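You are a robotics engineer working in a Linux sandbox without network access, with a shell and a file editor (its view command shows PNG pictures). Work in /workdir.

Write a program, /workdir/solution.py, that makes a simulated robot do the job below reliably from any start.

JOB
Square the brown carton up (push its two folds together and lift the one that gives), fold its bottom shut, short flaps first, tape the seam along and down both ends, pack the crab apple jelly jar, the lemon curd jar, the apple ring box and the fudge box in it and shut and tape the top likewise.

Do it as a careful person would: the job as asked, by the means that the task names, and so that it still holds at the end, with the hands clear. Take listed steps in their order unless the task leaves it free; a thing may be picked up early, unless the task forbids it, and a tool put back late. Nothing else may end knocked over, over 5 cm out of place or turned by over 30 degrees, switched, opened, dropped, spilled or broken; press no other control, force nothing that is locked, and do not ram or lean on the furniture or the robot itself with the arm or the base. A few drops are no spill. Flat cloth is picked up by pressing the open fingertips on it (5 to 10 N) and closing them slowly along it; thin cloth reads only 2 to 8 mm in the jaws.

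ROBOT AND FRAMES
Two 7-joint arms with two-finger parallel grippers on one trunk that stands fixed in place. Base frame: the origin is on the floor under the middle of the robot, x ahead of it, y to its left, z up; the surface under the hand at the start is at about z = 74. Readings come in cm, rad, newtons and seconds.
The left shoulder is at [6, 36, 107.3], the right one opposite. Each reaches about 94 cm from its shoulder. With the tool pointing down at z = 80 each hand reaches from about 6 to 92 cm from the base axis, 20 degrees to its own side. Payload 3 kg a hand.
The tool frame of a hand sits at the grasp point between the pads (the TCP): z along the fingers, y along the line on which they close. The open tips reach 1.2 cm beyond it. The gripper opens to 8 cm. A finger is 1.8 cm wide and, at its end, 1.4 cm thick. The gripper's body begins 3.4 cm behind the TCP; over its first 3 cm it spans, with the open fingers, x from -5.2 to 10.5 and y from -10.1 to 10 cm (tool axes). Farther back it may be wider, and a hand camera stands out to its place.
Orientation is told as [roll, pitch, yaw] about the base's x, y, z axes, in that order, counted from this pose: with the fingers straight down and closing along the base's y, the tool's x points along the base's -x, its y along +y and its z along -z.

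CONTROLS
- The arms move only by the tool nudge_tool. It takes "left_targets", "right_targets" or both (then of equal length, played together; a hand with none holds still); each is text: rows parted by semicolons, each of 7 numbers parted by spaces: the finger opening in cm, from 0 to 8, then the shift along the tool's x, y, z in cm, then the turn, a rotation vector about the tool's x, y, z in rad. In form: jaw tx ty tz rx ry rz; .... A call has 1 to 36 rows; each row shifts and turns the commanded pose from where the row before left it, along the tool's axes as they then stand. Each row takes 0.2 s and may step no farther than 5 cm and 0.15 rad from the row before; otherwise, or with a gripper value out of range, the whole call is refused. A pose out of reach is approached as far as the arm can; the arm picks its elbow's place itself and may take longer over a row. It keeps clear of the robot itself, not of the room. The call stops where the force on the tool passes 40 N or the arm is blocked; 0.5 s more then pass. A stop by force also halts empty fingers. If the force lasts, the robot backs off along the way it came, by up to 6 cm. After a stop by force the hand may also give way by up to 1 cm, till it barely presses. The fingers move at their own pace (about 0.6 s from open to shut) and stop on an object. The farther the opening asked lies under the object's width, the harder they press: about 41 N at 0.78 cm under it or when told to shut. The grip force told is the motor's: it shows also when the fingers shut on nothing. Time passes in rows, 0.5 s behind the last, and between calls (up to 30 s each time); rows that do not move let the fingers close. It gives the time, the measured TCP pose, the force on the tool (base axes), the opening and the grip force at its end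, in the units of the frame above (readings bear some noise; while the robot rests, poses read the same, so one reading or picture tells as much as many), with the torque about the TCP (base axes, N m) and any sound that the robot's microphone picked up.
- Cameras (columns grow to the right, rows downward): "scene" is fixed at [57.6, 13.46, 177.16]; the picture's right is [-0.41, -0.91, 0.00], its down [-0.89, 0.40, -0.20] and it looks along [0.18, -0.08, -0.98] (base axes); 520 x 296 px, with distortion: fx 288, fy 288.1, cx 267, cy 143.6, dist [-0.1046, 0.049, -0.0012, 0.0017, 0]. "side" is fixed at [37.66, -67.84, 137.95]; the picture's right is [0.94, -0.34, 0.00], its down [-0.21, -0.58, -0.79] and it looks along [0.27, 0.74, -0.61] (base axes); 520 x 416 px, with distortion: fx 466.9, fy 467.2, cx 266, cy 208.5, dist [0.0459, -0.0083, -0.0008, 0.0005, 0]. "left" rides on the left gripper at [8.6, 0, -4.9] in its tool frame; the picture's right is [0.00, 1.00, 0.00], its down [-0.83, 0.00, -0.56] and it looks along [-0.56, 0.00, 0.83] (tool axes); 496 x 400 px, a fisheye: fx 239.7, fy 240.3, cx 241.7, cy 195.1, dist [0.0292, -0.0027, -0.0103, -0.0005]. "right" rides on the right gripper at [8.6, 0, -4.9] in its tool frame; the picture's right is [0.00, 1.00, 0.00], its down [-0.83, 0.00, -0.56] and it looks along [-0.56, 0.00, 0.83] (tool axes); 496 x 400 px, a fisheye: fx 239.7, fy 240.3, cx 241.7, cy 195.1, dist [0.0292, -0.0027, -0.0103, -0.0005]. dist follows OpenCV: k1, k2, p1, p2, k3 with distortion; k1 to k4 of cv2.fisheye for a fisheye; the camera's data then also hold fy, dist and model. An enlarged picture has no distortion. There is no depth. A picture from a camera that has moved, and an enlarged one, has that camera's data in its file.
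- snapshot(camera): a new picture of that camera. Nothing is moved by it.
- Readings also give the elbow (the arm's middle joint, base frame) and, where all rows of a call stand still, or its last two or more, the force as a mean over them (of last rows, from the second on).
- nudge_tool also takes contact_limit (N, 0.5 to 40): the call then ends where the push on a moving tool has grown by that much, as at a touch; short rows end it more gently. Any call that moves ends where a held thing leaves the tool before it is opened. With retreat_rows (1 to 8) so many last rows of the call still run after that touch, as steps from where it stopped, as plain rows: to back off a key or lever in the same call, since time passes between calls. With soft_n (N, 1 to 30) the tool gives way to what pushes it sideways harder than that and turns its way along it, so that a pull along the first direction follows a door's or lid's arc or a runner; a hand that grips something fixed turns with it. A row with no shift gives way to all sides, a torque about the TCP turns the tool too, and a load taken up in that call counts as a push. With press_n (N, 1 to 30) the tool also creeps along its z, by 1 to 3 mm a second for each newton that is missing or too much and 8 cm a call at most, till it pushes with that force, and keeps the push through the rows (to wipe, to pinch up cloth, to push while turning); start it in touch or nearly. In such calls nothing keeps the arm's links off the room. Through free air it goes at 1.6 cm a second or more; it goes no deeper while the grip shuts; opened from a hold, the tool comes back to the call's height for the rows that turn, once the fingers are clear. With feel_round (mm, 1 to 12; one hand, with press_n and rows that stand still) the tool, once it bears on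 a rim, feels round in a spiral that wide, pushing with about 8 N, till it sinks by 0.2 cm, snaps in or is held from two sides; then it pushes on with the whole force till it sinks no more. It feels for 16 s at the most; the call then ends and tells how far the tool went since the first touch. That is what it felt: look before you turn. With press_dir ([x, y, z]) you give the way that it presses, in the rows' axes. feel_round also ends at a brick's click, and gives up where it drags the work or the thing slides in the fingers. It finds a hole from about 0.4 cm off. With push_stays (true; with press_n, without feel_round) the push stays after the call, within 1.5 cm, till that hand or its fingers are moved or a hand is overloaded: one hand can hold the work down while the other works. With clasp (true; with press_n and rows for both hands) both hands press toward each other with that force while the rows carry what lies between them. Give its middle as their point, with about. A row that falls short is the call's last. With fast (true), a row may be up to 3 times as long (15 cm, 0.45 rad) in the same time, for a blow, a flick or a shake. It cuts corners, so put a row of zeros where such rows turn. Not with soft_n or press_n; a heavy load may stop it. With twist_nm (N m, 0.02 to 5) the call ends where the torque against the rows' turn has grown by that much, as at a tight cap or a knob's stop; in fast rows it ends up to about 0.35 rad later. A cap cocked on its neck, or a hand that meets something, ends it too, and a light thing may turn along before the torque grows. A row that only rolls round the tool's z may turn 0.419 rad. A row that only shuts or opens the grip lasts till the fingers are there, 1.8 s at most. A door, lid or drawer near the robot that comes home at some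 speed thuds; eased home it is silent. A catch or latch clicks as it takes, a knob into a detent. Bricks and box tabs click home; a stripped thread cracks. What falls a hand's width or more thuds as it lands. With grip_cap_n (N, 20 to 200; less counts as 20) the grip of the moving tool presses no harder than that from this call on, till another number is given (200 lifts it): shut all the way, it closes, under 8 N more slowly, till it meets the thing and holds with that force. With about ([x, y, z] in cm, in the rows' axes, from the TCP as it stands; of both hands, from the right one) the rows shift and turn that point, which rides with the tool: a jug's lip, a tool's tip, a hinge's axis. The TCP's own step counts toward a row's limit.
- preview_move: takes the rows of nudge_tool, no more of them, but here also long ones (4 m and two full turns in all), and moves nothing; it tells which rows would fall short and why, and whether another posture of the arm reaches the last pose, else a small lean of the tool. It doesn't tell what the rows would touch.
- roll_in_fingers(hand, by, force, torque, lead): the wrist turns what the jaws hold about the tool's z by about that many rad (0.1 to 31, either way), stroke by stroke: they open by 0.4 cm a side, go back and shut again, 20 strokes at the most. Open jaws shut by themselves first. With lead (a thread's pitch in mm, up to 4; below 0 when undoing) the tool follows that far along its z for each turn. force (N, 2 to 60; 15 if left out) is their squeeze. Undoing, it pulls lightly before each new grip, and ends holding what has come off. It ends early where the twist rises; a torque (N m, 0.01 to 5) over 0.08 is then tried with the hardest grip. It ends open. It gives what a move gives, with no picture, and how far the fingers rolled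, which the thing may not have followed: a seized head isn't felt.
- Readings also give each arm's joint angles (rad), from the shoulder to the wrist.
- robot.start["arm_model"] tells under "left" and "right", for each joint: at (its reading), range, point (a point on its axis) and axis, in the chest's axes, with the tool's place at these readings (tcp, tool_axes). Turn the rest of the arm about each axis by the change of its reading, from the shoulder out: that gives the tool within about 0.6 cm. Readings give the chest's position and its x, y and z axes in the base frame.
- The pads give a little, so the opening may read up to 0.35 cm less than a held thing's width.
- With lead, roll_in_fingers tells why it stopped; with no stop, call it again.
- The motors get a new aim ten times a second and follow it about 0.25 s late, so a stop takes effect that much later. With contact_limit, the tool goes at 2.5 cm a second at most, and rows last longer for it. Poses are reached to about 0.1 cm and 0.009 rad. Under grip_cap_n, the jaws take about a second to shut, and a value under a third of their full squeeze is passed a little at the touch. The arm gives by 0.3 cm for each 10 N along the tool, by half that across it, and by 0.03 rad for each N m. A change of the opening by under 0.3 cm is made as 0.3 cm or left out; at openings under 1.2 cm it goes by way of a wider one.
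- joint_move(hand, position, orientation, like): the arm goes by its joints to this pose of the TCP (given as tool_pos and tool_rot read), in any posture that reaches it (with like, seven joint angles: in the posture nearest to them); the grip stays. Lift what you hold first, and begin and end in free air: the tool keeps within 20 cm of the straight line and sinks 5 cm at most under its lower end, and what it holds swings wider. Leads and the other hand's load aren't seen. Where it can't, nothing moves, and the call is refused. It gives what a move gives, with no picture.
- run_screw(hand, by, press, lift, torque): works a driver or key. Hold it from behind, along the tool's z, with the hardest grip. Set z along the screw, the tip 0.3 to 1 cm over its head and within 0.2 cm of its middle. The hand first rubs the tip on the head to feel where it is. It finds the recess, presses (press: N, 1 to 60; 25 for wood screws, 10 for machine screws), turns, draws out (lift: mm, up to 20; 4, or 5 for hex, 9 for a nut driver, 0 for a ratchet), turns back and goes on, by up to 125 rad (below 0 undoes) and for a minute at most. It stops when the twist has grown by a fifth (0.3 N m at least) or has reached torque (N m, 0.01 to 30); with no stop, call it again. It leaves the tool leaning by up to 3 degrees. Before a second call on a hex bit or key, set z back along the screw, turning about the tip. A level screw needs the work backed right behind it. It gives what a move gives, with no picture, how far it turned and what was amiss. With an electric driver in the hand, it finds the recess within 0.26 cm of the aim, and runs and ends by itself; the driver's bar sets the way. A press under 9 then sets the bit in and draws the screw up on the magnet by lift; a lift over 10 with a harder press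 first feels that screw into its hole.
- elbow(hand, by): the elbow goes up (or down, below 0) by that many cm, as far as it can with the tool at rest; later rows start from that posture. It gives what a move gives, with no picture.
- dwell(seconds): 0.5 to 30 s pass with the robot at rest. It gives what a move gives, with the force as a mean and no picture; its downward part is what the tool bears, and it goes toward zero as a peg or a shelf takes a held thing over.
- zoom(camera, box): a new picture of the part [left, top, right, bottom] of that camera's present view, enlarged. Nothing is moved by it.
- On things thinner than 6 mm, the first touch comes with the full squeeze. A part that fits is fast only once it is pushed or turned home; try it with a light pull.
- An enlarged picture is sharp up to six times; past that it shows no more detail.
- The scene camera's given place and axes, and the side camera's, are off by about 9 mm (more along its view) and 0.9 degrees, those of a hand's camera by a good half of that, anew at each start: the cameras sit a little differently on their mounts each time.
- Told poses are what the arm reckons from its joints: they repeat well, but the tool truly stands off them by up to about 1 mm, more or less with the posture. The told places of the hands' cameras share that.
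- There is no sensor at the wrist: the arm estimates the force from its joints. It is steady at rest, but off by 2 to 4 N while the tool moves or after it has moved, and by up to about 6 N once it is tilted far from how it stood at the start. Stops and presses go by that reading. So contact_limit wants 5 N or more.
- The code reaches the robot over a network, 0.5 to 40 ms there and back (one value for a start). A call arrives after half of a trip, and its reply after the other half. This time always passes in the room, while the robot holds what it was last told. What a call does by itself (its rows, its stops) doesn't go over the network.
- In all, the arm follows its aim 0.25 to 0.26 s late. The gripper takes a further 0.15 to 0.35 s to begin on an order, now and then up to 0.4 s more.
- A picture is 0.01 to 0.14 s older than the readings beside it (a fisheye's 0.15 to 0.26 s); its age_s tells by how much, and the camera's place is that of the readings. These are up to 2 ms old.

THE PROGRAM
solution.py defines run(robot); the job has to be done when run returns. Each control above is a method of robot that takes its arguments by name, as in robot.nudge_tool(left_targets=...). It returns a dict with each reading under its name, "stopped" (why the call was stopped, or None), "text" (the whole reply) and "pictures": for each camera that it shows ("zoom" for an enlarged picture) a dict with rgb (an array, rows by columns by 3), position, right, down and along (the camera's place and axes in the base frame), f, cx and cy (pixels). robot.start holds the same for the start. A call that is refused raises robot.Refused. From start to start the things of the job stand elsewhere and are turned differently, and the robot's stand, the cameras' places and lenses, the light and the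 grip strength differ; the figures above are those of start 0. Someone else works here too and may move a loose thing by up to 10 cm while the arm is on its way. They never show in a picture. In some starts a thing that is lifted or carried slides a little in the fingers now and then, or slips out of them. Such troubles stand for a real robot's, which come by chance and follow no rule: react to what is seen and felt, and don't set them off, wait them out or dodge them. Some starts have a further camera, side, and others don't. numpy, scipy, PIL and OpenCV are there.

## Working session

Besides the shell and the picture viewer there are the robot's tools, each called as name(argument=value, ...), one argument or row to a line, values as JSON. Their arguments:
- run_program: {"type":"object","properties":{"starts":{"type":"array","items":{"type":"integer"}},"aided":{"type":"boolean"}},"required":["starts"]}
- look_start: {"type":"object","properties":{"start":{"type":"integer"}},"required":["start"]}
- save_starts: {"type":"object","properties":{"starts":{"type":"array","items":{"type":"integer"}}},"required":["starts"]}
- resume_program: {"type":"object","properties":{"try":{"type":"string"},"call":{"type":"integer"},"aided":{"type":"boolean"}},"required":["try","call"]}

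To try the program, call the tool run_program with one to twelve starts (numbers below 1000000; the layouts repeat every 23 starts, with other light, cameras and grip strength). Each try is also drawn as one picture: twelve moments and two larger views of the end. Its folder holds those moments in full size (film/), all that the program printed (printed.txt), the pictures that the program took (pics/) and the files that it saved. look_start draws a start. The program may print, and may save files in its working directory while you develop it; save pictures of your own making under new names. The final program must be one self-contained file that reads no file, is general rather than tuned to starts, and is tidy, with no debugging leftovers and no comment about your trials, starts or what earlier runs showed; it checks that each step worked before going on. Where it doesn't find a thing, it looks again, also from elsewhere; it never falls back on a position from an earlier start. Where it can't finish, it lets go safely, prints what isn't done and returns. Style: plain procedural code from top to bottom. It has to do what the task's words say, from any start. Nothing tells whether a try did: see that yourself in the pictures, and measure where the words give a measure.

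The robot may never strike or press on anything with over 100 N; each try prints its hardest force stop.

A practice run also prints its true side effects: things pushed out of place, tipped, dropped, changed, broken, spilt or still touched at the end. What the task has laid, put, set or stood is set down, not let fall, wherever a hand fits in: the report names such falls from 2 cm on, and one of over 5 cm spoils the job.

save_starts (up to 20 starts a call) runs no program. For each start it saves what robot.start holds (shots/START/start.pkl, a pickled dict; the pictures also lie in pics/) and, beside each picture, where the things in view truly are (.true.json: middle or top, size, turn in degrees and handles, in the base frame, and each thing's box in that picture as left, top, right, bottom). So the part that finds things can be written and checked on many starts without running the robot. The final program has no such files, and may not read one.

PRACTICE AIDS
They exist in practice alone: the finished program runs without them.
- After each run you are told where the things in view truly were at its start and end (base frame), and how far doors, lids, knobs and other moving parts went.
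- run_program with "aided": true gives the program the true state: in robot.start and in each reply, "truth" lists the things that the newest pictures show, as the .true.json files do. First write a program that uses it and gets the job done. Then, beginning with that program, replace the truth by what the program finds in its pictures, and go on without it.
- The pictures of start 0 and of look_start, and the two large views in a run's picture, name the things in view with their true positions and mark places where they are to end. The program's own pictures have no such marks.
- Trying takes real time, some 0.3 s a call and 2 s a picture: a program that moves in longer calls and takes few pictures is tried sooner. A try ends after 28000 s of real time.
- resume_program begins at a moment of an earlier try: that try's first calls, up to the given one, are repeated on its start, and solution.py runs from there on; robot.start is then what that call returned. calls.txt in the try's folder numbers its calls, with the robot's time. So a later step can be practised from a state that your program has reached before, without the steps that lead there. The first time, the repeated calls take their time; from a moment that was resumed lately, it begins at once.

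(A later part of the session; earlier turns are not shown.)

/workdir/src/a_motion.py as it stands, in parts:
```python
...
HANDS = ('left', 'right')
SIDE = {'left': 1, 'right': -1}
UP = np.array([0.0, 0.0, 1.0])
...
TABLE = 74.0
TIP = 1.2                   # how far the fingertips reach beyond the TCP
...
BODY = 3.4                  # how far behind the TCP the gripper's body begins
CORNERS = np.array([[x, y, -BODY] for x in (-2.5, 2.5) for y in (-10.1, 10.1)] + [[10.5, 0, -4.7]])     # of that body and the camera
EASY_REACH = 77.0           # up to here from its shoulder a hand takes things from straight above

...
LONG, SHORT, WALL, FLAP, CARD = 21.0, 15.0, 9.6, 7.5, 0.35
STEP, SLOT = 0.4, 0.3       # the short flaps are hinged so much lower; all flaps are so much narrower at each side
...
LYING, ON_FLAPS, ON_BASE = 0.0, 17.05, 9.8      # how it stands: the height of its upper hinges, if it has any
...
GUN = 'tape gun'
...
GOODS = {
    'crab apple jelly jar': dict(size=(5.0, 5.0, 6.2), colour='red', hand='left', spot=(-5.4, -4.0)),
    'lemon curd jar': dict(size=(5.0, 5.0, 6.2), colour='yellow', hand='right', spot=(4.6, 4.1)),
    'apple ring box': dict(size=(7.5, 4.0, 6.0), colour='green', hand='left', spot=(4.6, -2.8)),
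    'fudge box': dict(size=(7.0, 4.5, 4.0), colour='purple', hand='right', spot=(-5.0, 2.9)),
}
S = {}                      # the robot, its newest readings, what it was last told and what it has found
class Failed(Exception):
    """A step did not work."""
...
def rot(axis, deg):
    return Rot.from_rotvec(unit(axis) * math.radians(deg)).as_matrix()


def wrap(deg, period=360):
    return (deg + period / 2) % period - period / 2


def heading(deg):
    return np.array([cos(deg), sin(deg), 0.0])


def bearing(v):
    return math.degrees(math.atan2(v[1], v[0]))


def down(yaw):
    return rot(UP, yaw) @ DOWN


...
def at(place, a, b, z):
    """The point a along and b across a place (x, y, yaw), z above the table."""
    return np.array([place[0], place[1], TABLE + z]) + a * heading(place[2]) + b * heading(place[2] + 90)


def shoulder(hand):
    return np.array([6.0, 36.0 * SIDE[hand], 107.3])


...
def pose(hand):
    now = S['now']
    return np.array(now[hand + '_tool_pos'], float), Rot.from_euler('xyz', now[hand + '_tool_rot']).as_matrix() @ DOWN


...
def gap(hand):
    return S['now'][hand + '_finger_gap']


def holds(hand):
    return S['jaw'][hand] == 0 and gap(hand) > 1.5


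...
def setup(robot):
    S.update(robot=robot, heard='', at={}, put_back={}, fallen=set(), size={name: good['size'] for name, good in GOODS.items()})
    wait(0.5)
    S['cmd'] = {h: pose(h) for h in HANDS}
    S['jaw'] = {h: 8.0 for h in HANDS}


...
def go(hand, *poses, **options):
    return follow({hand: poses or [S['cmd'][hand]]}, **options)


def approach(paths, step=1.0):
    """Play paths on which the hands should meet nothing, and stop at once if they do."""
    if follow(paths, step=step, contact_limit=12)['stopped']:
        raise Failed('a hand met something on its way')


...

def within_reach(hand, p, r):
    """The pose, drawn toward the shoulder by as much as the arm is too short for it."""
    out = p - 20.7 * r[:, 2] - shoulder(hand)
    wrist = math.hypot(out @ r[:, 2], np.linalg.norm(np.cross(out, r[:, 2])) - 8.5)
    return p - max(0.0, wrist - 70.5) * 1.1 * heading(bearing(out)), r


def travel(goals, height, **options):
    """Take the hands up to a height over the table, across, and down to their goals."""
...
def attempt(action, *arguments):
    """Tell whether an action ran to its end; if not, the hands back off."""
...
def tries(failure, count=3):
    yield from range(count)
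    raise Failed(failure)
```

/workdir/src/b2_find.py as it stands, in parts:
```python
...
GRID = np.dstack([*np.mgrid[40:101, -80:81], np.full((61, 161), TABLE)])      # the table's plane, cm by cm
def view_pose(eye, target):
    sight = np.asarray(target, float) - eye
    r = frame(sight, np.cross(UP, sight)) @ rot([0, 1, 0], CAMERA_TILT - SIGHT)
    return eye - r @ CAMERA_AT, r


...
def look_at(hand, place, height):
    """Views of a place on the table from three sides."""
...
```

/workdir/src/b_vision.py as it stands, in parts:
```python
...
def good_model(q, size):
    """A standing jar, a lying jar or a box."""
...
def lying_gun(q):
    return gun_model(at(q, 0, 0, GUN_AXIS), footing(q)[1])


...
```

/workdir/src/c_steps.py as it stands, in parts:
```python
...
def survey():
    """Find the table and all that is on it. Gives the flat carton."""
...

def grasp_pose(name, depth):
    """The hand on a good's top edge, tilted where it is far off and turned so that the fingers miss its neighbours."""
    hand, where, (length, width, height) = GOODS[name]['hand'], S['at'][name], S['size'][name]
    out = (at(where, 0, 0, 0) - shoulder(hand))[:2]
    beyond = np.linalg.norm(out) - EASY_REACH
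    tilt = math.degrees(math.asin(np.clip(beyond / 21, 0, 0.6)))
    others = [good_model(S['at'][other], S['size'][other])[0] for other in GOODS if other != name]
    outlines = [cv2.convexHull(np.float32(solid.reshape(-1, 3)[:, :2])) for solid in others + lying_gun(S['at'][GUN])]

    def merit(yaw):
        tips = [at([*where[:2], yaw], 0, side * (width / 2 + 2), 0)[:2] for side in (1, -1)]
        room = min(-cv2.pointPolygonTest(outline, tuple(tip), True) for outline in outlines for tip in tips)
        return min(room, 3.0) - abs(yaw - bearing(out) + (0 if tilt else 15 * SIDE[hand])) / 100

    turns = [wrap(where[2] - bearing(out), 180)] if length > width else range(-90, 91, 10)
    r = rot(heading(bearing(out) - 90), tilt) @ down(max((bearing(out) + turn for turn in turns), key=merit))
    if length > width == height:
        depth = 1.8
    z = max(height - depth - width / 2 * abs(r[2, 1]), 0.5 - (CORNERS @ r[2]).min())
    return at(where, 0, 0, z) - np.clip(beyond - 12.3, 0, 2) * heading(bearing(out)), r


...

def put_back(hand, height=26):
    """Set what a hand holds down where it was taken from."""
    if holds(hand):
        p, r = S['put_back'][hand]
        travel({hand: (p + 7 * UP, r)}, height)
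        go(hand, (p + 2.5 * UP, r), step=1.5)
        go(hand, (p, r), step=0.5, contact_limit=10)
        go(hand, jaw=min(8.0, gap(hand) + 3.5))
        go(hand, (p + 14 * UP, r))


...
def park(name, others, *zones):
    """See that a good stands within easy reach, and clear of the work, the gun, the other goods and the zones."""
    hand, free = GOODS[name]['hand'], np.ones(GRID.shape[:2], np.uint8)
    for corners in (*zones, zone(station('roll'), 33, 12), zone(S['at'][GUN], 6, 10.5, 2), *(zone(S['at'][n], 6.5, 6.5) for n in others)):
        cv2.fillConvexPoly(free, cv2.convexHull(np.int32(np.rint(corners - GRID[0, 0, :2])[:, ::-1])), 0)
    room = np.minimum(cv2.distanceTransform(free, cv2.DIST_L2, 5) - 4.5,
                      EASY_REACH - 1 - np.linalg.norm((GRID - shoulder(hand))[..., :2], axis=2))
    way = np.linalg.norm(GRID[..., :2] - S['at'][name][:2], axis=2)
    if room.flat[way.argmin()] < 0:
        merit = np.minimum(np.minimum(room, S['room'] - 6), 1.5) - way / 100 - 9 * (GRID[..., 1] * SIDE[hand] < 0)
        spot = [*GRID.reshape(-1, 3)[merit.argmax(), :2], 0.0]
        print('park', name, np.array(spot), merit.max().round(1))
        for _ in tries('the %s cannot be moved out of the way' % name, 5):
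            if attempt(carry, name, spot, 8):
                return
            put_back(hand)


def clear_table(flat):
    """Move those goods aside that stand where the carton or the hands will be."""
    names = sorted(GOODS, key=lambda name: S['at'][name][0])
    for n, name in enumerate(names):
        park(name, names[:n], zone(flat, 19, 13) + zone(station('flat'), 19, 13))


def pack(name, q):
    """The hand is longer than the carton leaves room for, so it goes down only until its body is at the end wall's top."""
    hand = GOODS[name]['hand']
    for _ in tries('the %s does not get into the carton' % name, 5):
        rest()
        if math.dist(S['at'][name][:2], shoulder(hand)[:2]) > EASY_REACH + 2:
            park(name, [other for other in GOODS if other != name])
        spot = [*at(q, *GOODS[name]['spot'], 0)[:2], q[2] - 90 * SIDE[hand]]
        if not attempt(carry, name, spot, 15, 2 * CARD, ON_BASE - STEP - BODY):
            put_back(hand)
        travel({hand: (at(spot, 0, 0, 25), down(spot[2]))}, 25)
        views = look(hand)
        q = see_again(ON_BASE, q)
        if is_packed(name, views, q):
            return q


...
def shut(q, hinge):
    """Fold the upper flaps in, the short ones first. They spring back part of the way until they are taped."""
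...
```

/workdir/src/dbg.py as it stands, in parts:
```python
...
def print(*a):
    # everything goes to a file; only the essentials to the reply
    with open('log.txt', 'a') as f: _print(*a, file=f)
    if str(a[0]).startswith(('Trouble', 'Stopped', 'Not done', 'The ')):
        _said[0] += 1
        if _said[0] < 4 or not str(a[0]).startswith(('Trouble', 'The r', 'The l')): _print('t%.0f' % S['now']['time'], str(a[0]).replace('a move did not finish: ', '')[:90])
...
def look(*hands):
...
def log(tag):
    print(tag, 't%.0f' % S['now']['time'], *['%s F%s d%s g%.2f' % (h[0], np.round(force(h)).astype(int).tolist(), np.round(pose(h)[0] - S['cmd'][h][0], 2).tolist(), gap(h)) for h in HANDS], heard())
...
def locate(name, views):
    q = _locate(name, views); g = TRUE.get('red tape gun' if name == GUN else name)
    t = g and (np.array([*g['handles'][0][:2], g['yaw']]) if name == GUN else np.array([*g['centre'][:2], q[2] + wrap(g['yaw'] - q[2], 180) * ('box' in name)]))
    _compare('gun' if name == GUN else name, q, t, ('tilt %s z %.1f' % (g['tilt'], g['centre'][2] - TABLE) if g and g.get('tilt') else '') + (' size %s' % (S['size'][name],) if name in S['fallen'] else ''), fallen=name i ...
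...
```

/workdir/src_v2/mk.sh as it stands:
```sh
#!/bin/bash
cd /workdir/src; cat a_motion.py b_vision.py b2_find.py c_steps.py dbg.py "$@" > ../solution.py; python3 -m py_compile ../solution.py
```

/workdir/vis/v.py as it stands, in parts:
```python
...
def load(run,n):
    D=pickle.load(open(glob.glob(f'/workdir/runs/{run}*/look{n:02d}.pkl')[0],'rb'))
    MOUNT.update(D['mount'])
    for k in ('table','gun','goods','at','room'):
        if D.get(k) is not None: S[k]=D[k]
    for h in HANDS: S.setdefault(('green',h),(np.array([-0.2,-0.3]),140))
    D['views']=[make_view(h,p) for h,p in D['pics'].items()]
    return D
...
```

run_program(
  starts=[125,118,123,109],
  aided=true,
)

```text
start 125: the program crashed; ended at 228 s after 134 calls; force stops 0; side effects: none; picture: runs/070_start125/film.png
truly, at the start (base frame, cm): brown carton middle [67.3, 1.0, 74.2], turned -77.0 degrees; crab apple jelly jar middle [64.2, 31.7, 77.1], turned 142.0 degrees; brown carton inside top [63.2, 0.0, 81.8], turned -77.0 degrees; lemon curd jar middle [60.4, -32.0, 77.1], turned 33.0 degrees; apple ring box middle [91.9, 22.9, 77.0], turned 94.0 degrees; fudge box middle [79.2, -31.5, 76.0], turned -68.0 degrees; brown carton left bottom flap middle [58.6, 2.1, 74.8], turned to 0.0 degrees (shut 90.0, open 0.0); brown carton left wall middle [66.6, 3.9, 74.8], turned to 2.0 degrees (shut 90.0, open 0.0); brown carton back bottom flap middle [62.3, -15.6, 75.1], turned to 0.0 degrees (shut 90.0, open 0.0); brown carton front bottom flap middle [58.9, -1.0, 74.2], turned to 0.0 degrees (shut 90.0, open 0.0); brown carton back wall middle [70.7, -13.6, 75.1], turned to 178.0 degrees (shut 90.0, open 0.0); brown carton left top flap middle [74.7, 5.8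, 74.8], turned to 0.0 degrees (shut 90.0, open 0.0); brown carton front top flap middle [75.7, 2.9, 74.2], turned to 0.0 degrees (shut 90.0, open 0.0); brown carton back top flap middle [79.1, -11.7, 75.1], turned to 0.0 degrees (shut 90.0, open 0.0)
truly, at the end (base frame, cm): crab apple jelly jar middle [64.2, 31.7, 77.1], turned 142.0 degrees; brown carton inside top [63.2, 0.0, 81.8], turned -77.0 degrees; lemon curd jar middle [65.2, -50.0, 77.1], turned 19.0 degrees; apple ring box middle [95.1, 22.5, 77.0], turned 103.0 degrees; fudge box middle [78.9, -50.0, 76.0], turned 0.0 degrees; red tape gun middle [85.8, 39.9, 76.9], turned -4.0 degrees
truly, parts that move: brown carton left bottom flap turns from 90 (shut) to 0 (open) degrees: 0 at the start, 0 to 0 on the way, 0 at the end; brown carton left wall turns from 90 (shut) to 0 (open) degrees: 2 at the start, 2 to 2 on the way, 2 at the end; brown carton back bottom flap turns from 90 (shut) to 0 (open) degrees: 0 at the start, 0 to 0 on the way, 0 at the end; brown carton front bottom flap turns from 90 (shut) to 0 (open) degrees: 0 at the start, 0 to 0 on the way, 0 at the end; brown carton back wall turns from 90 (shut) to 0 (open) degrees: 178 at the start, 178 to 178 on the way, 178 at the end; brown carton left top flap turns from 90 (shut) to 0 (open) degrees: 0 at the start, 0 to 0 on the way, 0 at the end; brown carton front top flap turns from 90 (shut) to 0 (open) degrees: 0 at the start, 0 to 0 on the way, 0 at the end; brown carton back top flap turns from 90 (shut) to 0 (open) degrees: 0 at the start, 0 to 0 on the way, 0 at the end
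t72 Trouble: stopped in row 5 (left hand): the held thing left the tool; the commanded pose is
t105 Trouble: the apple ring box is not between the fingers
t146 Trouble: the apple ring box did not come down where it should
Traceback (most recent call last):
  File "solution.py", line 1555, in run
    clear_table(q)
    ~~~~~~~~~~~^^^
  File "solution.py", line 950, in clear_table
    park(name, names[:n], zone(flat, 19, 13) + zone(station('flat'), 19, 13))
    ~~~~^^^^^^^^^^^^^^^^^^^^^^^^^^^^^^^^^^^^^^^^^^^^^^^^^^^^^^^^^^^^^^^^^^^^^
  File "solution.py", line 940, in park
    for _ in tries('the %s cannot be moved out of the way' % name, 5):
             ~~~~~^^^^^^^^^^^^^^^^^^^^^^^^^^^^^^^^^^^^^^^^^^^^^^^^^^^
  File "solution.py", line 295, in tries
    raise Failed(failure)
<run_path>.Failed: the apple ring box cannot be moved out of the way

start 118: the program crashed; ended at 221 s after 140 calls; force stops 0; side effects: none; picture: runs/070_start118/film.png
truly, at the start (base frame, cm): brown carton middle [69.4, 0.6, 74.2], turned -80.0 degrees; crab apple jelly jar middle [64.4, 20.7, 77.1], turned -54.0 degrees; brown carton inside top [65.2, -0.1, 81.8], turned -80.0 degrees; lemon curd jar middle [57.2, -19.0, 77.1], turned -113.0 degrees; apple ring box middle [90.8, 7.8, 77.0], turned -140.0 degrees; fudge box middle [77.3, -34.1, 76.0], turned 75.0 degrees; brown carton back bottom flap middle [63.3, -15.6, 75.1], turned to 0.0 degrees (shut 90.0, open 0.0); brown carton right bottom flap middle [64.2, -18.5, 74.4], turned to -0.0 degrees (shut 90.0, open 0.0); brown carton left bottom flap middle [60.7, 2.2, 74.8], turned to 0.0 degrees (shut 90.0, open 0.0); brown carton front bottom flap middle [60.8, -0.8, 74.2], turned to 0.0 degrees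 (shut 90.0, open 0.0); brown carton back wall middle [71.8, -14.2, 75.1], turned to 178.0 degrees (shut 90.0, open 0.0); brown carton left wall middle [68.9, 3.6, 74.8], turned to 2.0 degrees (shut 90.0, open 0.0); brown carton back top flap middle [80.4, -12.8, 75.1], turned to 0.0 degrees (shut 90.0, open 0.0); brown carton left top flap middle [77.0, 4.9, 74.8], turned to 0.0 degrees (shut 90.0, open 0.0); brown carton front top flap middle [77.9, 2.0, 74.2], turned to 0.0 degrees (shut 90.0, open 0.0); red tape gun middle [76.1, 36.6, 76.9], turned -2.0 degrees
truly, at the end (base frame, cm): brown carton middle [69.4, 0.6, 74.2], turned -80.0 degrees; crab apple jelly jar middle [64.3, 52.0, 77.1], turned -20.0 degrees; brown carton inside top [65.2, -0.1, 81.8], turned -80.0 degrees; lemon curd jar middle [61.0, -50.1, 77.1], turned -142.0 degrees; apple ring box middle [93.5, 6.0, 77.0], turned -155.0 degrees; fudge box middle [77.0, -50.1, 76.0], turned 0.0 degrees; brown carton left top flap middle [77.0, 4.9, 74.8], turned to 0.0 degrees (shut 90.0, open 0.0); brown carton front top flap middle [77.9, 2.0, 74.2], turned to 0.0 degrees (shut 90.0, open 0.0); brown carton left wall middle [68.9, 3.6, 74.8], turned to 2.0 degrees (shut 90.0, open 0.0); brown carton back top flap middle [80.4, -12.8, 75.1], turned to 0.0 degrees (shut 90.0, open 0.0); carton leaflet middle [112.2, -11.7, 87.3], turned -101.0 degrees; brown carton back wall middle [71.8, -14.2, 75.1], turned to 178.0 degrees (shut 90.0, open 0.0); brown carton left bottom flap middle [60.7, 2.2, 74.8], turned to 0.0 degrees (shut 90.0, open 0.0); brown carton front bottom flap middle [60.8, -0.8, 74.2], turned to 0.0 degrees (shut 90.0, open 0.0); red tape gun middle [76.1, 36.6, 76.9], turned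 -2.0 degrees; brown carton back bottom flap middle [63.3, -15.6, 75.1], turned to 0.0 degrees (shut 90.0, open 0.0)
truly, parts that move: brown carton back bottom flap turns from 90 (shut) to 0 (open) degrees: 0 at the start, 0 to 0 on the way, 0 at the end; brown carton right bottom flap turns from 90 (shut) to 0 (open) degrees: -0 at the start, -0 to -0 on the way, -0 at the end; brown carton left bottom flap turns from 90 (shut) to 0 (open) degrees: 0 at the start, 0 to 0 on the way, 0 at the end; brown carton front bottom flap turns from 90 (shut) to 0 (open) degrees: 0 at the start, 0 to 0 on the way, 0 at the end; brown carton back wall turns from 90 (shut) to 0 (open) degrees: 178 at the start, 178 to 178 on the way, 178 at the end; brown carton left wall turns from 90 (shut) to 0 (open) degrees: 2 at the start, 2 to 2 on the way, 2 at the end; brown carton back top flap turns from 90 (shut) to 0 (open) degrees: 0 at the start, 0 to 0 on the way, 0 at the end; brown carton left top flap turns from 90 (shut) to 0 (open) degrees: 0 at the start, 0 to 0 on the way, 0 at the end
t95 Trouble: the apple ring box is not between the fingers
t126 Trouble: the apple ring box is not between the fingers
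t157 Trouble: stopped in row 3 (left hand): the held thing left the tool; the commanded pose is
Traceback (most recent call last):
  File "solution.py", line 1555, in run
    clear_table(q)
    ~~~~~~~~~~~^^^
  File "solution.py", line 950, in clear_table
    park(name, names[:n], zone(flat, 19, 13) + zone(station('flat'), 19, 13))
    ~~~~^^^^^^^^^^^^^^^^^^^^^^^^^^^^^^^^^^^^^^^^^^^^^^^^^^^^^^^^^^^^^^^^^^^^^
  File "solution.py", line 940, in park
    for _ in tries('the %s cannot be moved out of the way' % name, 5):
             ~~~~~^^^^^^^^^^^^^^^^^^^^^^^^^^^^^^^^^^^^^^^^^^^^^^^^^^^
  File "solution.py", line 295, in tries
    raise Failed(failure)
<run_path>.Failed: the apple ring box cannot be moved out of the way

start 123: the program ran to its end; ended at 338 s after 209 calls; force stops 0; side effects: none; picture: runs/070_start123/film.png
truly, at the start (base frame, cm): brown carton middle [72.4, 6.5, 74.2], turned -89.0 degrees; crab apple jelly jar middle [65.0, 28.1, 77.1], turned -50.0 degrees; brown carton inside top [68.2, 6.5, 81.8], turned -89.0 degrees; lemon curd jar middle [72.6, -29.3, 77.1], turned -41.0 degrees; apple ring box middle [90.3, 26.2, 77.0], turned 1.0 degrees; fudge box middle [89.9, -23.3, 76.0], turned 60.0 degrees; brown carton right bottom flap middle [64.4, -11.6, 74.4], turned to -0.0 degrees (shut 90.0, open 0.0); brown carton back bottom flap middle [64.0, -8.6, 75.1], turned to 0.0 degrees (shut 90.0, open 0.0); brown carton right wall middle [72.6, -11.5, 74.4], turned to 2.0 degrees (shut 90.0, open 0.0); brown carton back wall middle [72.6, -8.4, 75.1], turned to 178.0 degrees (shut 90.0, open 0.0); brown carton left bottom flap middle [64.1, 9.4, 74.8], turned to 0.0 degrees (shut 90.0, open 0.0); brown carton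 front bottom flap middle [63.8, 6.4, 74.2], turned to 0.0 degrees (shut 90.0, open 0.0); brown carton right top flap middle [80.9, -11.3, 74.4], turned to -0.0 degrees (shut 90.0, open 0.0); brown carton back top flap middle [81.2, -8.3, 75.1], turned to 0.0 degrees (shut 90.0, open 0.0); brown carton left wall middle [72.4, 9.6, 74.8], turned to 2.0 degrees (shut 90.0, open 0.0); red tape gun middle [75.5, 41.2, 76.9], turned -2.0 degrees
truly, at the end (base frame, cm): brown carton middle [72.4, 6.5, 74.2], turned -89.0 degrees; crab apple jelly jar middle [79.8, 28.0, 76.5], turned 90.0 degrees; brown carton inside top [68.2, 6.5, 81.8], turned -89.0 degrees; lemon curd jar middle [71.9, -49.9, 76.5], turned 90.0 degrees; apple ring box middle [75.8, 55.9, 76.0], turned 0.0 degrees; fudge box middle [76.0, -62.1, 76.0], turned 0.0 degrees; brown carton left bottom flap middle [64.1, 9.4, 74.8], turned to 0.0 degrees (shut 90.0, open 0.0); red tape gun middle [75.5, 41.2, 76.9], turned -2.0 degrees; brown carton back bottom flap middle [64.0, -8.6, 75.1], turned to 0.0 degrees (shut 90.0, open 0.0); brown carton right wall middle [72.6, -11.5, 74.4], turned to 2.0 degrees (shut 90.0, open 0.0); brown carton front bottom flap middle [63.8, 6.4, 74.2], turned to 0.0 degrees (shut 90.0, open 0.0); brown carton left wall middle [72.4, 9.6, 74.8], turned to 2.0 degrees (shut 90.0, open 0.0); brown carton back wall middle [72.6, -8.4, 75.1], turned to 178.0 degrees (shut 90.0, open 0.0); brown carton right top flap middle [80.9, -11.3, 74.4], turned to -0.0 degrees (shut 90.0, open 0.0); brown carton left top flap middle [80.6, 9.7, 74.8], turned to 0.0 degrees (shut 90.0, open 0.0)
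truly, parts that move: brown carton right bottom flap turns from 90 (shut) to 0 (open) degrees: -0 at the start, -0 to -0 on the way, -0 at the end; brown carton back bottom flap turns from 90 (shut) to 0 (open) degrees: 0 at the start, 0 to 0 on the way, 0 at the end; brown carton right wall turns from 90 (shut) to 0 (open) degrees: 2 at the start, 2 to 2 on the way, 2 at the end; brown carton back wall turns from 90 (shut) to 0 (open) degrees: 178 at the start, 178 to 178 on the way, 178 at the end; brown carton left bottom flap turns from 90 (shut) to 0 (open) degrees: 0 at the start, 0 to 0 on the way, 0 at the end; brown carton front bottom flap turns from 90 (shut) to 0 (open) degrees: 0 at the start, 0 to 0 on the way, 0 at the end; brown carton right top flap turns from 90 (shut) to 0 (open) degrees: -0 at the start, -0 to -0 on the way, -0 at the end; brown carton back top flap turns from 90 (shut) to 0 (open) degrees: 0 at the start, 0 to 0 on the way, 0 at the end
t65 Trouble: a hand met something on its way

start 109: the program ran to its end; ended at 374 s after 228 calls; force stops 0; side effects: none; picture: runs/070_start109/film.png
truly, at the start (base frame, cm): brown carton middle [73.6, -3.1, 74.2], turned -78.0 degrees; crab apple jelly jar middle [84.1, 19.4, 77.1], turned 17.0 degrees; brown carton inside top [69.5, -4.0, 81.8], turned -78.0 degrees; lemon curd jar middle [74.6, -34.7, 77.1], turned -68.0 degrees; apple ring box middle [74.2, 24.0, 77.0], turned 2.0 degrees; fudge box middle [91.4, -31.1, 76.0], turned -41.0 degrees; brown carton back bottom flap middle [68.4, -19.6, 75.1], turned to 0.0 degrees (shut 90.0, open 0.0); brown carton left wall middle [73.0, -0.2, 74.8], turned to 2.0 degrees (shut 90.0, open 0.0); brown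 carton left bottom flap middle [64.9, -2.0, 74.8], turned to 0.0 degrees (shut 90.0, open 0.0); brown carton right bottom flap middle [69.4, -22.5, 74.4], turned to -0.0 degrees (shut 90.0, open 0.0); red tape gun middle [80.0, 37.3, 76.9], turned -3.0 degrees; brown carton left top flap middle [81.0, 1.6, 74.8], turned to 0.0 degrees (shut 90.0, open 0.0); brown carton front bottom flap middle [65.2, -5.0, 74.2], turned to 0.0 degrees (shut 90.0, open 0.0); brown carton front top flap middle [82.0, -1.3, 74.2], turned to 0.0 degrees (shut 90.0, open 0.0); brown carton back wall middle [76.8, -17.8, 75.1], turned to 178.0 degrees (shut 90.0, open 0.0); brown carton right wall middle [77.5, -20.7, 74.4], turned to 2.0 degrees (shut 90.0, open 0.0)
truly, at the end (base frame, cm): crab apple jelly jar middle [63.9, 52.1, 76.5], turned -90.0 degrees; brown carton inside top [69.5, -4.0, 81.8], turned -78.0 degrees; lemon curd jar middle [75.0, -50.0, 76.5], turned -90.0 degrees; apple ring box middle [77.0, 52.0, 77.0], turned 0.0 degrees; fudge box middle [74.8, -61.9, 76.0], turned 0.0 degrees; brown carton back bottom flap middle [68.4, -19.6, 75.1], turned to 0.0 degrees (shut 90.0, open 0.0); brown carton right bottom flap middle [69.4, -22.5, 74.4], turned to -0.0 degrees (shut 90.0, open 0.0); brown carton back wall middle [76.8, -17.8, 75.1], turned to 178.0 degrees (shut 90.0, open 0.0); brown carton right wall middle [77.5, -20.7, 74.4], turned to 2.0 degrees (shut 90.0, open 0.0); red tape gun middle [80.0, 37.3, 76.9], turned -3.0 degrees; brown carton front bottom flap middle [65.2, -5.0, 74.2], turned to 0.0 degrees (shut 90.0, open 0.0); brown carton left bottom flap middle [64.9, -2.0, 74.8], turned to 0.0 degrees (shut 90.0, open 0.0); brown carton right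 top flap middle [85.5, -18.9, 74.4], turned to -0.0 degrees (shut 90.0, open 0.0); brown carton back top flap middle [85.3, -15.9, 75.1], turned to 0.0 degrees (shut 90.0, open 0.0)
truly, parts that move: brown carton back bottom flap turns from 90 (shut) to 0 (open) degrees: 0 at the start, 0 to 0 on the way, 0 at the end; brown carton left wall turns from 90 (shut) to 0 (open) degrees: 2 at the start, 2 to 2 on the way, 2 at the end; brown carton left bottom flap turns from 90 (shut) to 0 (open) degrees: 0 at the start, 0 to 0 on the way, 0 at the end; brown carton right bottom flap turns from 90 (shut) to 0 (open) degrees: -0 at the start, -0 to -0 on the way, -0 at the end; brown carton left top flap turns from 90 (shut) to 0 (open) degrees: 0 at the start, 0 to 0 on the way, 0 at the end; brown carton front bottom flap turns from 90 (shut) to 0 (open) degrees: 0 at the start, 0 to 0 on the way, 0 at the end; brown carton front top flap turns from 90 (shut) to 0 (open) degrees: 0 at the start, 0 to 0 on the way, 0 at the end; brown carton back wall turns from 90 (shut) to 0 (open) degrees: 178 at the start, 178 to 178 on the way, 178 at the end
t94 Trouble: a hand met something on its way
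t122 Trouble: a hand met something on its way
```

```bash
cd /workdir; for s in 125 118 123 109; do echo == $s; grep -vE "^(mount|look 3 )" runs/070_start$s/log.txt | sed 's/ l F.*g\([0-9.]*\) r F.*g\([0-9.]*\)/ g\1 \2/; s/ ring box//; s/ apple jelly jar//; s/ curd jar//; s/; the comm.*//' | grep -v "^put" | cut -c1-130 | awk -v s=$s '(s==125||s==118){if($0~/apple/)f=1; if(f)print; next}{print}' ; done
```

```text
== 125
park apple [67. 47.  0.] 1.2
look 6 t65 apple [91.9, 23.0, 94.3] err [-0.0, 0.1, 0.3]  
  stopped t72 stopped in row 5 (left hand): the held thing left the tool
Trouble: a move did not finish: stopped in row 5 (left hand): the held thing left the tool
look 9 t91 apple [93.8, 23.3, 96.0] err [-0.0, 0.1, -0.0]  size (7.5, 4.0, 6.0) 
look 10 t97 apple [93.9, 23.3, 96.1] err [0.1, 0.1, 0.1]  
Trouble: the apple is not between the fingers
look 13 t122 apple [96.1, 23.4, -81.7] err [-0.1, 0.1, 0.3]  size (7.5, 4.0, 6.0) 
look 14 t128 apple [96.3, 23.3, 98.2] err [0.1, 0.0, 0.2]  
picked apple t139 g0.64 7.97 
Trouble: the apple did not come down where it should
look 17 t165 apple [95.4, 23.0, -80.8] err [-0.1, 0.0, 0.2]  size (7.5, 4.0, 6.0) 
look 18 t171 apple [95.5, 23.0, 99.0] err [0.0, 0.0, -0.0]  
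Trouble: the apple is not between the fingers
look 21 t197 apple [96.2, 23.0, -79.0] err [0.0, 0.1, 0.0]  size (7.5, 4.0, 6.0) 
look 22 t203 apple [96.3, 23.0, 100.9] err [0.1, 0.1, -0.1]  
picked apple t214 g1.12 7.97 
Trouble: the apple did not come down where it should
== 118
park apple [78. 52.  0.] 1.0
look 7 t88 apple [90.5, 7.7, 39.9] err [-0.3, -0.1, -0.1]  
Trouble: the apple is not between the fingers
look 10 t115 apple [92.1, 6.7, 37.2] err [-0.0, 0.1, 0.2]  size (7.5, 4.0, 6.0) 
look 11 t119 apple [91.8, 6.6, 36.6] err [-0.3, -0.0, -0.4]  
Trouble: the apple is not between the fingers
look 14 t145 apple [92.3, 7.0, 30.9] err [-0.1, 0.2, -0.1]  size (7.5, 4.0, 6.0) 
look 15 t149 apple [92.1, 6.8, 30.6] err [-0.3, 0.0, -0.4]  
  stopped t157 stopped in row 3 (left hand): the held thing left the tool
Trouble: a move did not finish: stopped in row 3 (left hand): the held thing left the tool
  stopped t166 stopped in row 3 (left hand): the force on the tool changed by as much as was asked
look 18 t181 apple [93.4, 6.2, 25.9] err [0.0, 0.2, -0.1]  size (7.5, 4.0, 6.0) 
look 19 t185 apple [93.2, 6.1, 24.6] err [-0.2, 0.1, -1.4]  
Trouble: a move did not finish: left hand out of reach, approached as far as the arm can: row 4 (row 4: the arm is stretched; shor
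look 22 t207 apple [93.5, 6.2, 25.6] err [0.0, 0.2, 0.6]  size (7.5, 4.0, 6.0) 
look 23 t210 apple [93.3, 6.1, 25.3] err [-0.2, 0.1, 0.3]  
Trouble: a move did not finish: left hand out of reach, approached as far as the arm can: row 4 (row 4: the arm is stretched; shor
== 123
park crab [80. 28.  0.] 1.4
look 4 t21 crab [65.2, 28.1, -0.0] err [0.2, 0.0, 0.0]  
picked crab t28 g4.93 8.01 
park lemon [ 72. -50.   0.] 1.3
look 5 t42 lemon [72.6, -29.2, -0.0] err [-0.0, 0.1, 0.0]  
picked lemon t49 g6.04 4.91 
park fudge box [ 76. -62.   0.] 0.6
look 6 t62 fudge box [89.8, -23.2, 59.0] err [-0.1, 0.1, -1.0]  
  stopped t65 stopped in row 4 (right hand): the force on the tool changed by as much as was asked
Trouble: a hand met something on its way
look 9 t85 fudge box [89.8, -23.2, 59.5] err [-0.1, 0.1, -0.5]  size (7.0, 4.5, 4.0) 
look 10 t88 fudge box [89.8, -23.2, 59.1] err [-0.1, 0.1, -0.9]  
picked fudge box t95 g8.01 4.61 
park apple [76. 56.  0.] 1.2
look 11 t109 apple [90.6, 26.3, 0.8] err [0.3, 0.1, -0.2]  
picked apple t116 g3.98 5.53 
look 12 t130 crab [80.0, 28.1, -0.0] err [0.1, 0.1, 0.0]  
picked crab t137 g4.91 5.53 
look 15 t154 crab [79.9, 28.0, -27.5] err [0.1, 0.1, 0.0] tilt 90 z 2.5 size (6.2, 5.0, 5.0)  thud
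look 16 t160 crab [80.0, 28.0, -26.3] err [0.2, 0.1, 0.0] tilt 90 z 2.5 
picked crab t167 g4.95 5.53 
look 17 t185 lemon [72.0, -49.9, -0.0] err [-0.0, 0.2, 0.0]  
picked lemon t192 g6.05 4.93 
look 20 t209 lemon [71.8, -53.9, 86.0] err [-0.0, 0.0, 0.0] tilt 90 z 2.5 size (6.2, 5.0, 5.0)  thud
look 21 t215 lemon [71.9, -53.8, 85.3] err [0.1, 0.1, 0.0] tilt 90 z 2.5 
picked lemon t222 g6.05 4.95 
look 22 t242 apple [76.0, 56.1, -0.1] err [0.2, 0.2, -0.1]  
picked apple t249 g3.94 6.04 
look 25 t265 apple [76.9, 56.4, 39.5] err [0.1, 0.1, -0.5] tilt 90 z 2.0 size (7.5, 6.0, 4.0) 
look 26 t269 apple [76.9, 56.5, 39.8] err [0.1, 0.2, -0.2] tilt 90 z 2.0 
picked apple t275 g5.92 6.04 
look 27 t292 fudge box [76.1, -61.9, 0.7] err [-0.0, 0.1, -0.3]  
picked fudge box t299 g7.00 4.33 
look 30 t315 fudge box [79.4, -62.1, -2.2] err [-0.0, 0.1, -0.2]  size (7.0, 4.5, 4.0) 
look 31 t319 fudge box [79.4, -62.0, -2.0] err [-0.0, 0.2, -0.0]  
picked fudge box t326 g7.00 4.35 
== 109
park apple [77. 52.  0.] 1.2
look 4 t25 apple [74.2, 24.1, 1.4] err [-0.0, 0.1, -0.6]  
picked apple t32 g3.94 8.00 
park lemon [ 75. -50.   0.] 1.3
look 5 t48 lemon [74.7, -34.7, -0.0] err [0.1, -0.0, 0.0]  
picked lemon t55 g5.03 4.91 
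park crab [64. 52.  0.] 0.6
look 6 t68 crab [84.0, 19.5, -0.0] err [-0.1, 0.1, 0.0]  
picked crab t76 g4.91 6.01 
park fudge box [ 75. -62.   0.] 1.1
look 7 t90 fudge box [91.5, -31.3, 139.1] err [0.1, -0.2, 0.1]  
  stopped t94 stopped in row 4 (right hand): the force on the tool changed by as much as was asked
Trouble: a hand met something on its way
look 10 t112 fudge box [91.5, -31.2, -41.1] err [0.1, -0.1, -0.1]  size (7.0, 4.5, 4.0) 
look 11 t118 fudge box [91.5, -31.3, 139.4] err [0.1, -0.2, 0.4]  
  stopped t122 stopped in row 4 (right hand): the force on the tool changed by as much as was asked
Trouble: a hand met something on its way
look 14 t138 fudge box [91.5, -31.1, -40.9] err [0.1, -0.0, 0.1]  size (7.0, 4.5, 4.0) 
look 15 t143 fudge box [91.5, -31.2, 143.3] err [0.1, -0.1, 4.3]  
picked fudge box t150 g8.00 4.42 
look 16 t164 crab [64.2, 52.0, 0.0] err [-0.0, 0.0, 0.0]  
picked crab t171 g4.92 5.51 
look 19 t189 crab [66.1, 55.6, 70.1] err [0.0, 0.2, 0.0] tilt 90 z 2.5 size (6.2, 5.0, 5.0) 
look 20 t193 crab [66.1, 55.4, 70.2] err [0.0, -0.0, 0.0] tilt 90 z 2.5 
picked crab t200 g4.92 5.51 
look 21 t219 lemon [75.0, -50.1, -0.0] err [0.1, -0.0, 0.0]  
picked lemon t226 g6.02 4.92 
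look 24 t242 lemon [74.8, -50.2, -1.7] err [0.0, -0.0, 0.0] tilt 90 z 2.5 size (6.2, 5.0, 5.0) 
look 25 t247 lemon [74.9, -50.3, -1.5] err [0.1, -0.1, 0.0] tilt 90 z 2.5 
picked lemon t254 g6.02 4.92 
look 26 t272 apple [77.0, 52.1, -0.5] err [0.0, 0.0, -0.5]  
picked apple t279 g3.94 6.02 
look 29 t295 apple [77.0, 53.2, -1.3] err [-0.0, 0.1, -0.3]  size (7.5, 4.0, 6.0) 
look 30 t300 apple [76.9, 53.1, -1.1] err [-0.1, 0.0, -0.1]  
picked apple t308 g3.94 6.02 
look 31 t323 fudge box [75.0, -62.2, -1.7] err [0.1, 0.0, 0.3]  
picked fudge box t330 g5.03 4.33 
look 34 t349 fudge box [79.7, -62.3, -1.6] err [0.1, -0.0, -0.6]  size (7.0, 4.5, 4.0) 
look 35 t353 fudge box [79.8, -62.4, -1.3] err [0.2, -0.1, -0.3]  
picked fudge box t359 g5.03 4.36 
```

```bash
cd /workdir/vis; grep -h "short by" ../runs/070_start118/log.txt | cut -c90-220; cat > t26.py <<'E'
from v import *
def wrist(hand,p,r):
    out=p-20.7*r[:,2]-shoulder(hand); return math.hypot(out@r[:,2],np.linalg.norm(np.cross(out,r[:,2]))-8.5)
b=bearing(np.array([96.1,23.9])-[6,36]); print('125 short 1.0:',wrist('left',np.array([96.1,23.9,79.3]),rot(heading(b-90),36.9)@down(68)))
b=bearing(np.array([90.5,7.7])-[6,36]); print('118 ok:',wrist('left',np.array([90.5,7.7,78.3])-0*heading(b),rot(heading(b-90),35.3)@down(40)))
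for tag,hand,c,yaw,size in (('L1','left',(91,14),None,(7.5,4,6,42,88)),('L3','left',None,None,(7.5,4,6,58,89.3)),('L10','left',None,None,(7.5,4,6,77,87)),('L8f','left',None,None,(7,4.5,4,51,85)),('L17f','left',None,None,(7,4.5,4,44,85.6)),('L11f','left',None,None,(7,4.5,4,83,78)),('x45','left',None,None,(7.5,4,6,50,89.5))):
    L,W,H,r0,d=size; c=np.array([6+d,36,TABLE+H-0.7])
    for mode,rr,half in (('width',r0,L/2),('length',r0-90,W/2)):
        o=[]
        for yo in (0,12):
          for tw in (0,10,15,20):
            best=(99,)
            for lean in range(0,56,5):
                y=rr-np.sign(rr)*yo
                R=rot(heading(y-90),lean)@rot(heading(y),-np.sign(rr)*tw)@down(y)
                p=c-(half-1.2)*heading(rr)
                low=(CORNERS@R[2]).min()+p[2]-TABLE
                if low>0.3: best=min(best,(round(wrist('left',p,R),1),lean))
            o.append('%d/%d:%s'%(yo,tw,'%.1f@%d'%best if len(best)>1 else '-'))
        print(tag,mode,' '.join(o))
E
python3 t26.py
```

```text
 row 4 (row 4: the arm is stretched; short by 1.2 cm and 0.0 rad)
 row 4 (row 4: the arm is stretched; short by 1.2 cm and 0.0 rad)
125 short 1.0: 73.56857305240474
118 ok: 72.24710860468286
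L1 width 0/0:70.4@45 0/10:69.0@45 0/15:68.6@45 0/20:68.3@45 12/0:69.2@45 12/10:68.4@45 12/15:68.3@45 12/20:68.2@45
L1 length 0/0:72.4@45 0/10:70.7@45 0/15:70.1@45 0/20:69.7@45 12/0:71.0@45 12/10:69.9@45 12/15:69.6@45 12/20:69.5@45
L3 width 0/0:74.8@45 0/10:72.4@45 0/15:71.5@45 0/20:70.8@45 12/0:72.8@45 12/10:71.1@45 12/15:70.6@45 12/20:70.2@45
L3 length 0/0:71.7@45 0/10:70.9@45 0/15:70.7@45 0/20:70.6@45 12/0:71.0@45 12/10:70.7@45 12/15:70.6@45 12/20:70.6@45
L10 width 0/0:77.2@30 0/10:74.1@30 0/15:72.8@25 0/20:71.6@25 12/0:74.7@45 12/10:72.1@45 12/15:71.0@45 12/20:70.1@40
L10 length 0/0:68.5@45 0/10:68.3@45 0/15:68.3@45 0/20:68.4@45 12/0:68.4@45 12/10:68.4@45 12/15:68.5@45 12/20:68.7@45
L8f width 0/0:70.4@35 0/10:68.4@35 0/15:67.6@35 0/20:67.1@35 12/0:69.0@35 12/10:67.6@35 12/15:67.1@35 12/20:66.8@35
L8f length 0/0:69.5@35 0/10:68.1@35 0/15:67.7@35 0/20:67.4@35 12/0:68.6@35 12/10:67.7@35 12/15:67.5@35 12/20:67.3@35
L17f width 0/0:69.9@35 0/10:68.2@35 0/15:67.6@35 0/20:67.2@35 12/0:68.7@35 12/10:67.7@35 12/15:67.3@35 12/20:67.1@35
L17f length 0/0:70.9@35 0/10:69.2@35 0/15:68.6@35 0/20:68.1@35 12/0:69.7@35 12/10:68.6@35 12/15:68.2@35 12/20:68.0@35
L11f width 0/0:69.7@5 0/10:66.5@10 0/15:65.2@5 0/20:64.0@5 12/0:67.9@35 12/10:65.1@35 12/15:63.9@35 12/20:62.9@35
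L11f length 0/0:60.9@35 0/10:60.8@35 0/15:60.8@35 0/20:61.0@35 12/0:60.8@35 12/10:61.2@35 12/15:61.4@35 12/20:61.8@35
x45 width 0/0:73.3@45 0/10:71.4@45 0/15:70.7@45 0/20:70.2@45 12/0:71.7@45 12/10:70.5@45 12/15:70.1@45 12/20:69.9@45
x45 length 0/0:72.8@45 0/10:71.5@45 0/15:71.1@45 0/20:70.9@45 12/0:71.7@45 12/10:71.0@45 12/15:70.9@45 12/20:70.8@45
```

```bash
cd /workdir; python3 - <<'E'
p='src/a_motion.py'; s=open(p).read()
a=s.index("CORNERS = "); b=s.index("EASY_REACH")
s=s[:a]+"UNDERSIDE = np.array([[2.5, y, -BODY] for y in range(-10, 11, 5)] + [[7.3, 0, -4.7], [10.5, 0, -4.7]])     # of a hand that leans\n"+s[b:]
s=s.replace('''def within_reach(hand, p, r):
    """The pose, drawn toward the shoulder by as much as the arm is too short for it."""
    out = p - 20.7 * r[:, 2] - shoulder(hand)
    wrist = math.hypot(out @ r[:, 2], np.linalg.norm(np.cross(out, r[:, 2])) - 8.5)
    return p - max(0.0, wrist - 70.5) * 1.1 * heading(bearing(out)), r
''','''def stretch(hand, p, r):
    """By how much a pose asks for more than the arm's easy length from shoulder to wrist."""
    out = p - 20.7 * r[:, 2] - shoulder(hand)
    return max(0.0, math.hypot(out @ r[:, 2], np.linalg.norm(np.cross(out, r[:, 2])) - 8.5) - 70.5)


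def within_reach(hand, p, r):
    return p - 1.1 * stretch(hand, p, r) * heading(bearing(p - 20.7 * r[:, 2] - shoulder(hand))), r
''')
open(p,'w').write(s)

p='src/c_steps.py'; s=open(p).read()
a=s.index("def grasp_pose"); b=s.index("def put_back")
s=s[:a]+'''def leaning(yaw, lean):
    return rot(heading(yaw - 90), lean) @ down(yaw)


def room_for(name, p, r, across):
    """How far the fingers round a good, and the hand's low parts, stay from the gun and the other goods; 3 cm is plenty."""
    solids = lying_gun(S['at'][GUN]) + [good_model(S['at'][other], S['size'][other])[0] for other in GOODS if other != name]
    outlines = [cv2.convexHull(np.float32(solid.reshape(-1, 3)[:, :2])) for solid in solids]
    points = p + np.vstack([UNDERSIDE, [[0, across / 2 + 2, TIP], [0, -across / 2 - 2, TIP]]]) @ r.T
    return min(3.0, *(-cv2.pointPolygonTest(outline, (x, y), True) for outline in outlines for x, y, z in points if z < TABLE + 6.6))


def best_grip(name, depth):
    """The hand's pose on a good's top edge, and the width between its fingers.

    A good that is far off is taken by its near end with a leaning hand. The fingers may stand askew to it, since it turns as they shut."""
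    hand, where, (length, width, height) = GOODS[name]['hand'], S['at'][name], S['size'][name]
    out = bearing(at(where, 0, 0, 0) - shoulder(hand))
    turn = wrap(where[2] - out, 180)
    if length == width:
        ways = [(out + turn, 0, width, 0, abs(turn + 15 * SIDE[hand]) / 100) for turn in range(-90, 91, 10)]
    else:
        ways = [(out + turn, -np.sign(turn) * skew, width, length / 2 - 1.4, skew / 20) for skew in (0, 10, 20, 30)]
        ways.append((out + wrap(turn + 90, 180), 0, length, width / 2 - 1.4, 3 + 1 / (8 - length)))
    grips = []
    for (yaw, skew, across, back, risk), lean in itertools.product(ways, range(0, 43, 6)):
        r = leaning(yaw + skew, lean)
        p = at([*where[:2], yaw], -back * min(lean / 18, 1), 0, height - (1.8 if length > width == height else depth))
        if (p + UNDERSIDE @ r.T)[:, 2].min() > TABLE + 1.6:
            grips.append((room_for(name, p, r, across) - risk - lean / 30 - 6 * max(0.0, stretch(hand, p, r) - 1), p, r, across))
    return max(grips, key=lambda grip: grip[0])[1:]


def pick(name, depth):
    """Look at a good from close by and take it."""
    hand = GOODS[name]['hand']
    for _ in tries('the %s is not where it was seen' % name, 6):
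        if name in S['fallen']:
            if math.dist(S['at'][name][:2], locate(name, look_at(hand, S['at'][name], 27))[:2]) < 12:
                S['fallen'].remove(name)
            continue
        p, r, across = best_grip(name, depth)
        travel({hand: (p + 8 * UP, r)}, 21, jaw=8 if length_of_lean(r) else min(8.0, across + 2.5))
        locate(name, look(hand))
        p, r, across = best_grip(name, depth)
        if math.dist(p + 8 * UP, pose(hand)[0]) < 2.5:
            break
    go(hand, (p + 4 * UP, r), jaw=8 if length_of_lean(r) else min(8.0, across + 2.5))
    S['fallen'].add(name)
    approach({hand: [(p, r)]})
    go(hand, jaw=0, grip_cap_n=20)
    log('shut on %s %s lean %.0f yaw %.0f' % (name, across, length_of_lean(r), bearing(r[:, 1]) - 90))
    if abs(gap(hand) - across) > 0.8:
        go(hand, jaw=8)
        raise Failed('the %s is not between the fingers' % name)
    S['put_back'][hand] = p, r
    go(hand, (p + 3 * UP, r), step=1.5)
    log('picked ' + name)
    return p, r


def carry(name, spot, yaws, height, floor=0.0, lowest=0.0):
    """Set a good down on a spot, with the hand at one of the yaws. It comes over at a height, and the TCP goes no lower than lowest."""
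    def above(z):
        return at([*spot, yaw], -back, 0, z), leaning(yaw, length_of_lean(r))

    hand = GOODS[name]['hand']
    p, r = pick(name, np.clip(floor + S['size'][name][2] - lowest, 0, 0.7))
    grip, back, across = floor + p[2] - TABLE, math.dist(p[:2], S['at'][name][:2]), gap(hand)
    yaw = max(yaws, key=lambda y: room_for(name, at([*spot, y], -back, 0, grip), leaning(y, length_of_lean(r)), across) - abs(y) / 100)
    end = max(grip + 0.1, lowest)
    travel({hand: above(grip + height)}, grip + height, step=3)
    approach({hand: [above(end + 2.5)]}, step=1.5)
    go(hand, above(end), step=0.5, contact_limit=14)
    log('put %s %s %s' % (name, S['now']['stopped'], np.round(pose(hand)[0] - above(grip)[0], 2)))
    if not holds(hand) or pose(hand)[0][2] > TABLE + end + 1.8:
        raise Failed('the %s did not come down where it should' % name)
    go(hand, jaw=min(8.0, across + 1.1))
    go(hand, above(end + 4), above(grip + height + 2), step=2)
    S['at'][name] = np.array([*spot, yaw])
    S['fallen'].remove(name)


'''+s[b:]
s=s.replace("length_of_lean","lean_of")
s=s.replace('''def room_for(name''','''def lean_of(r):
    return round(math.degrees(math.acos(min(1.0, -r[2, 2]))))


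def room_for(name''')
s=s.replace("spot = [*GRID.reshape(-1, 3)[merit.argmax(), :2], 0.0]","spot = GRID.reshape(-1, 3)[merit.argmax(), :2]").replace("attempt(carry, name, spot, 8)","attempt(carry, name, spot, range(-60, 61, 20), 8)")
s=s.replace('''        if math.dist(S['at'][name][:2], shoulder(hand)[:2]) > EASY_REACH + 2:
            park(name, [other for other in GOODS if other != name])
        spot = [*at(q, *GOODS[name]['spot'], 0)[:2], q[2] - 90 * SIDE[hand]]
        if not attempt(carry, name, spot, 15, 2 * CARD, ON_BASE - STEP - BODY):
            put_back(hand)
        travel({hand: (at(spot, 0, 0, 25), down(spot[2]))}, 25)
''','''        if math.dist(S['at'][name][:2], shoulder(hand)[:2]) > EASY_REACH + 1.5:
            park(name, [other for other in GOODS if other != name])
        spot, yaw = at(q, *GOODS[name]['spot'], 0), q[2] - 90 * SIDE[hand]
        if not attempt(carry, name, spot[:2], [yaw], 15, 2 * CARD, ON_BASE - STEP - BODY):
            put_back(hand)
        travel({hand: (spot + 25 * UP, down(yaw))}, 25)
''')
open(p,'w').write(s)
E
cat > src/t12.py <<'E'


def run(robot):
    setup(robot)
    q = survey()
    names = sorted(GOODS, key=lambda name: S['at'][name][0])
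    try: clear_table(q)
    except Failed as e: print('Stopped', e)
    travel({h: view_pose(np.array([60, 45 * SIDE[h], 110.0]), [70, 70 * SIDE[h], 74]) for h in HANDS}, 30); look()
E
cat > vis/t27.py <<'E'
from v import *
for s in range(23):
    T={}
    for f in glob.glob(f'/workdir/shots/{s}/pics/*.true.json'):
        for t in json.load(open(f))['things']: T[t['name']]=t
    S['at']={n:np.array([*T[n]['centre'][:2],T[n]['yaw']]) for n in GOODS}
    g=T.get('red tape gun'); S['at'][GUN]=np.array([*g['handles'][0][:2],g['yaw']]) if g else np.array([70,60,0.])
    o=[]
    for n in GOODS:
        p,r,ac=best_grip(n,0.7); h=GOODS[n]['hand']
        if lean_of(r) or room_for(n,p,r,ac)<2 or ac>5: o.append('%s lean %d skew %.0f across %.1f str %.1f room %.1f'%(n[:4],lean_of(r),wrap(bearing(r[:,1])-90-S['at'][n][2],90)*('box' in n),ac,stretch(h,p,r),room_for(n,p,r,ac)))
    if o: print(s,' | '.join(o))
E
cd vis; python3 t27.py; cd ..; src/mk.sh t12.py
```

```text
1 appl lean 36 skew 0 across 4.0 str 0.4 room 3.0
3 appl lean 42 skew -30 across 4.0 str 0.8 room 3.0
8 appl lean 12 skew 0 across 4.0 str 0.9 room 3.0 | fudg lean 30 skew -0 across 4.5 str 0.4 room 3.0
10 appl lean 42 skew 30 across 4.0 str 1.2 room 3.0
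11 appl lean 12 skew 0 across 4.0 str 0.0 room 3.0
12 appl lean 12 skew 0 across 4.0 str 0.0 room 3.0
17 crab lean 6 skew 0 across 5.0 str 0.0 room 3.0 | fudg lean 24 skew 0 across 4.5 str 0.9 room 3.0
```

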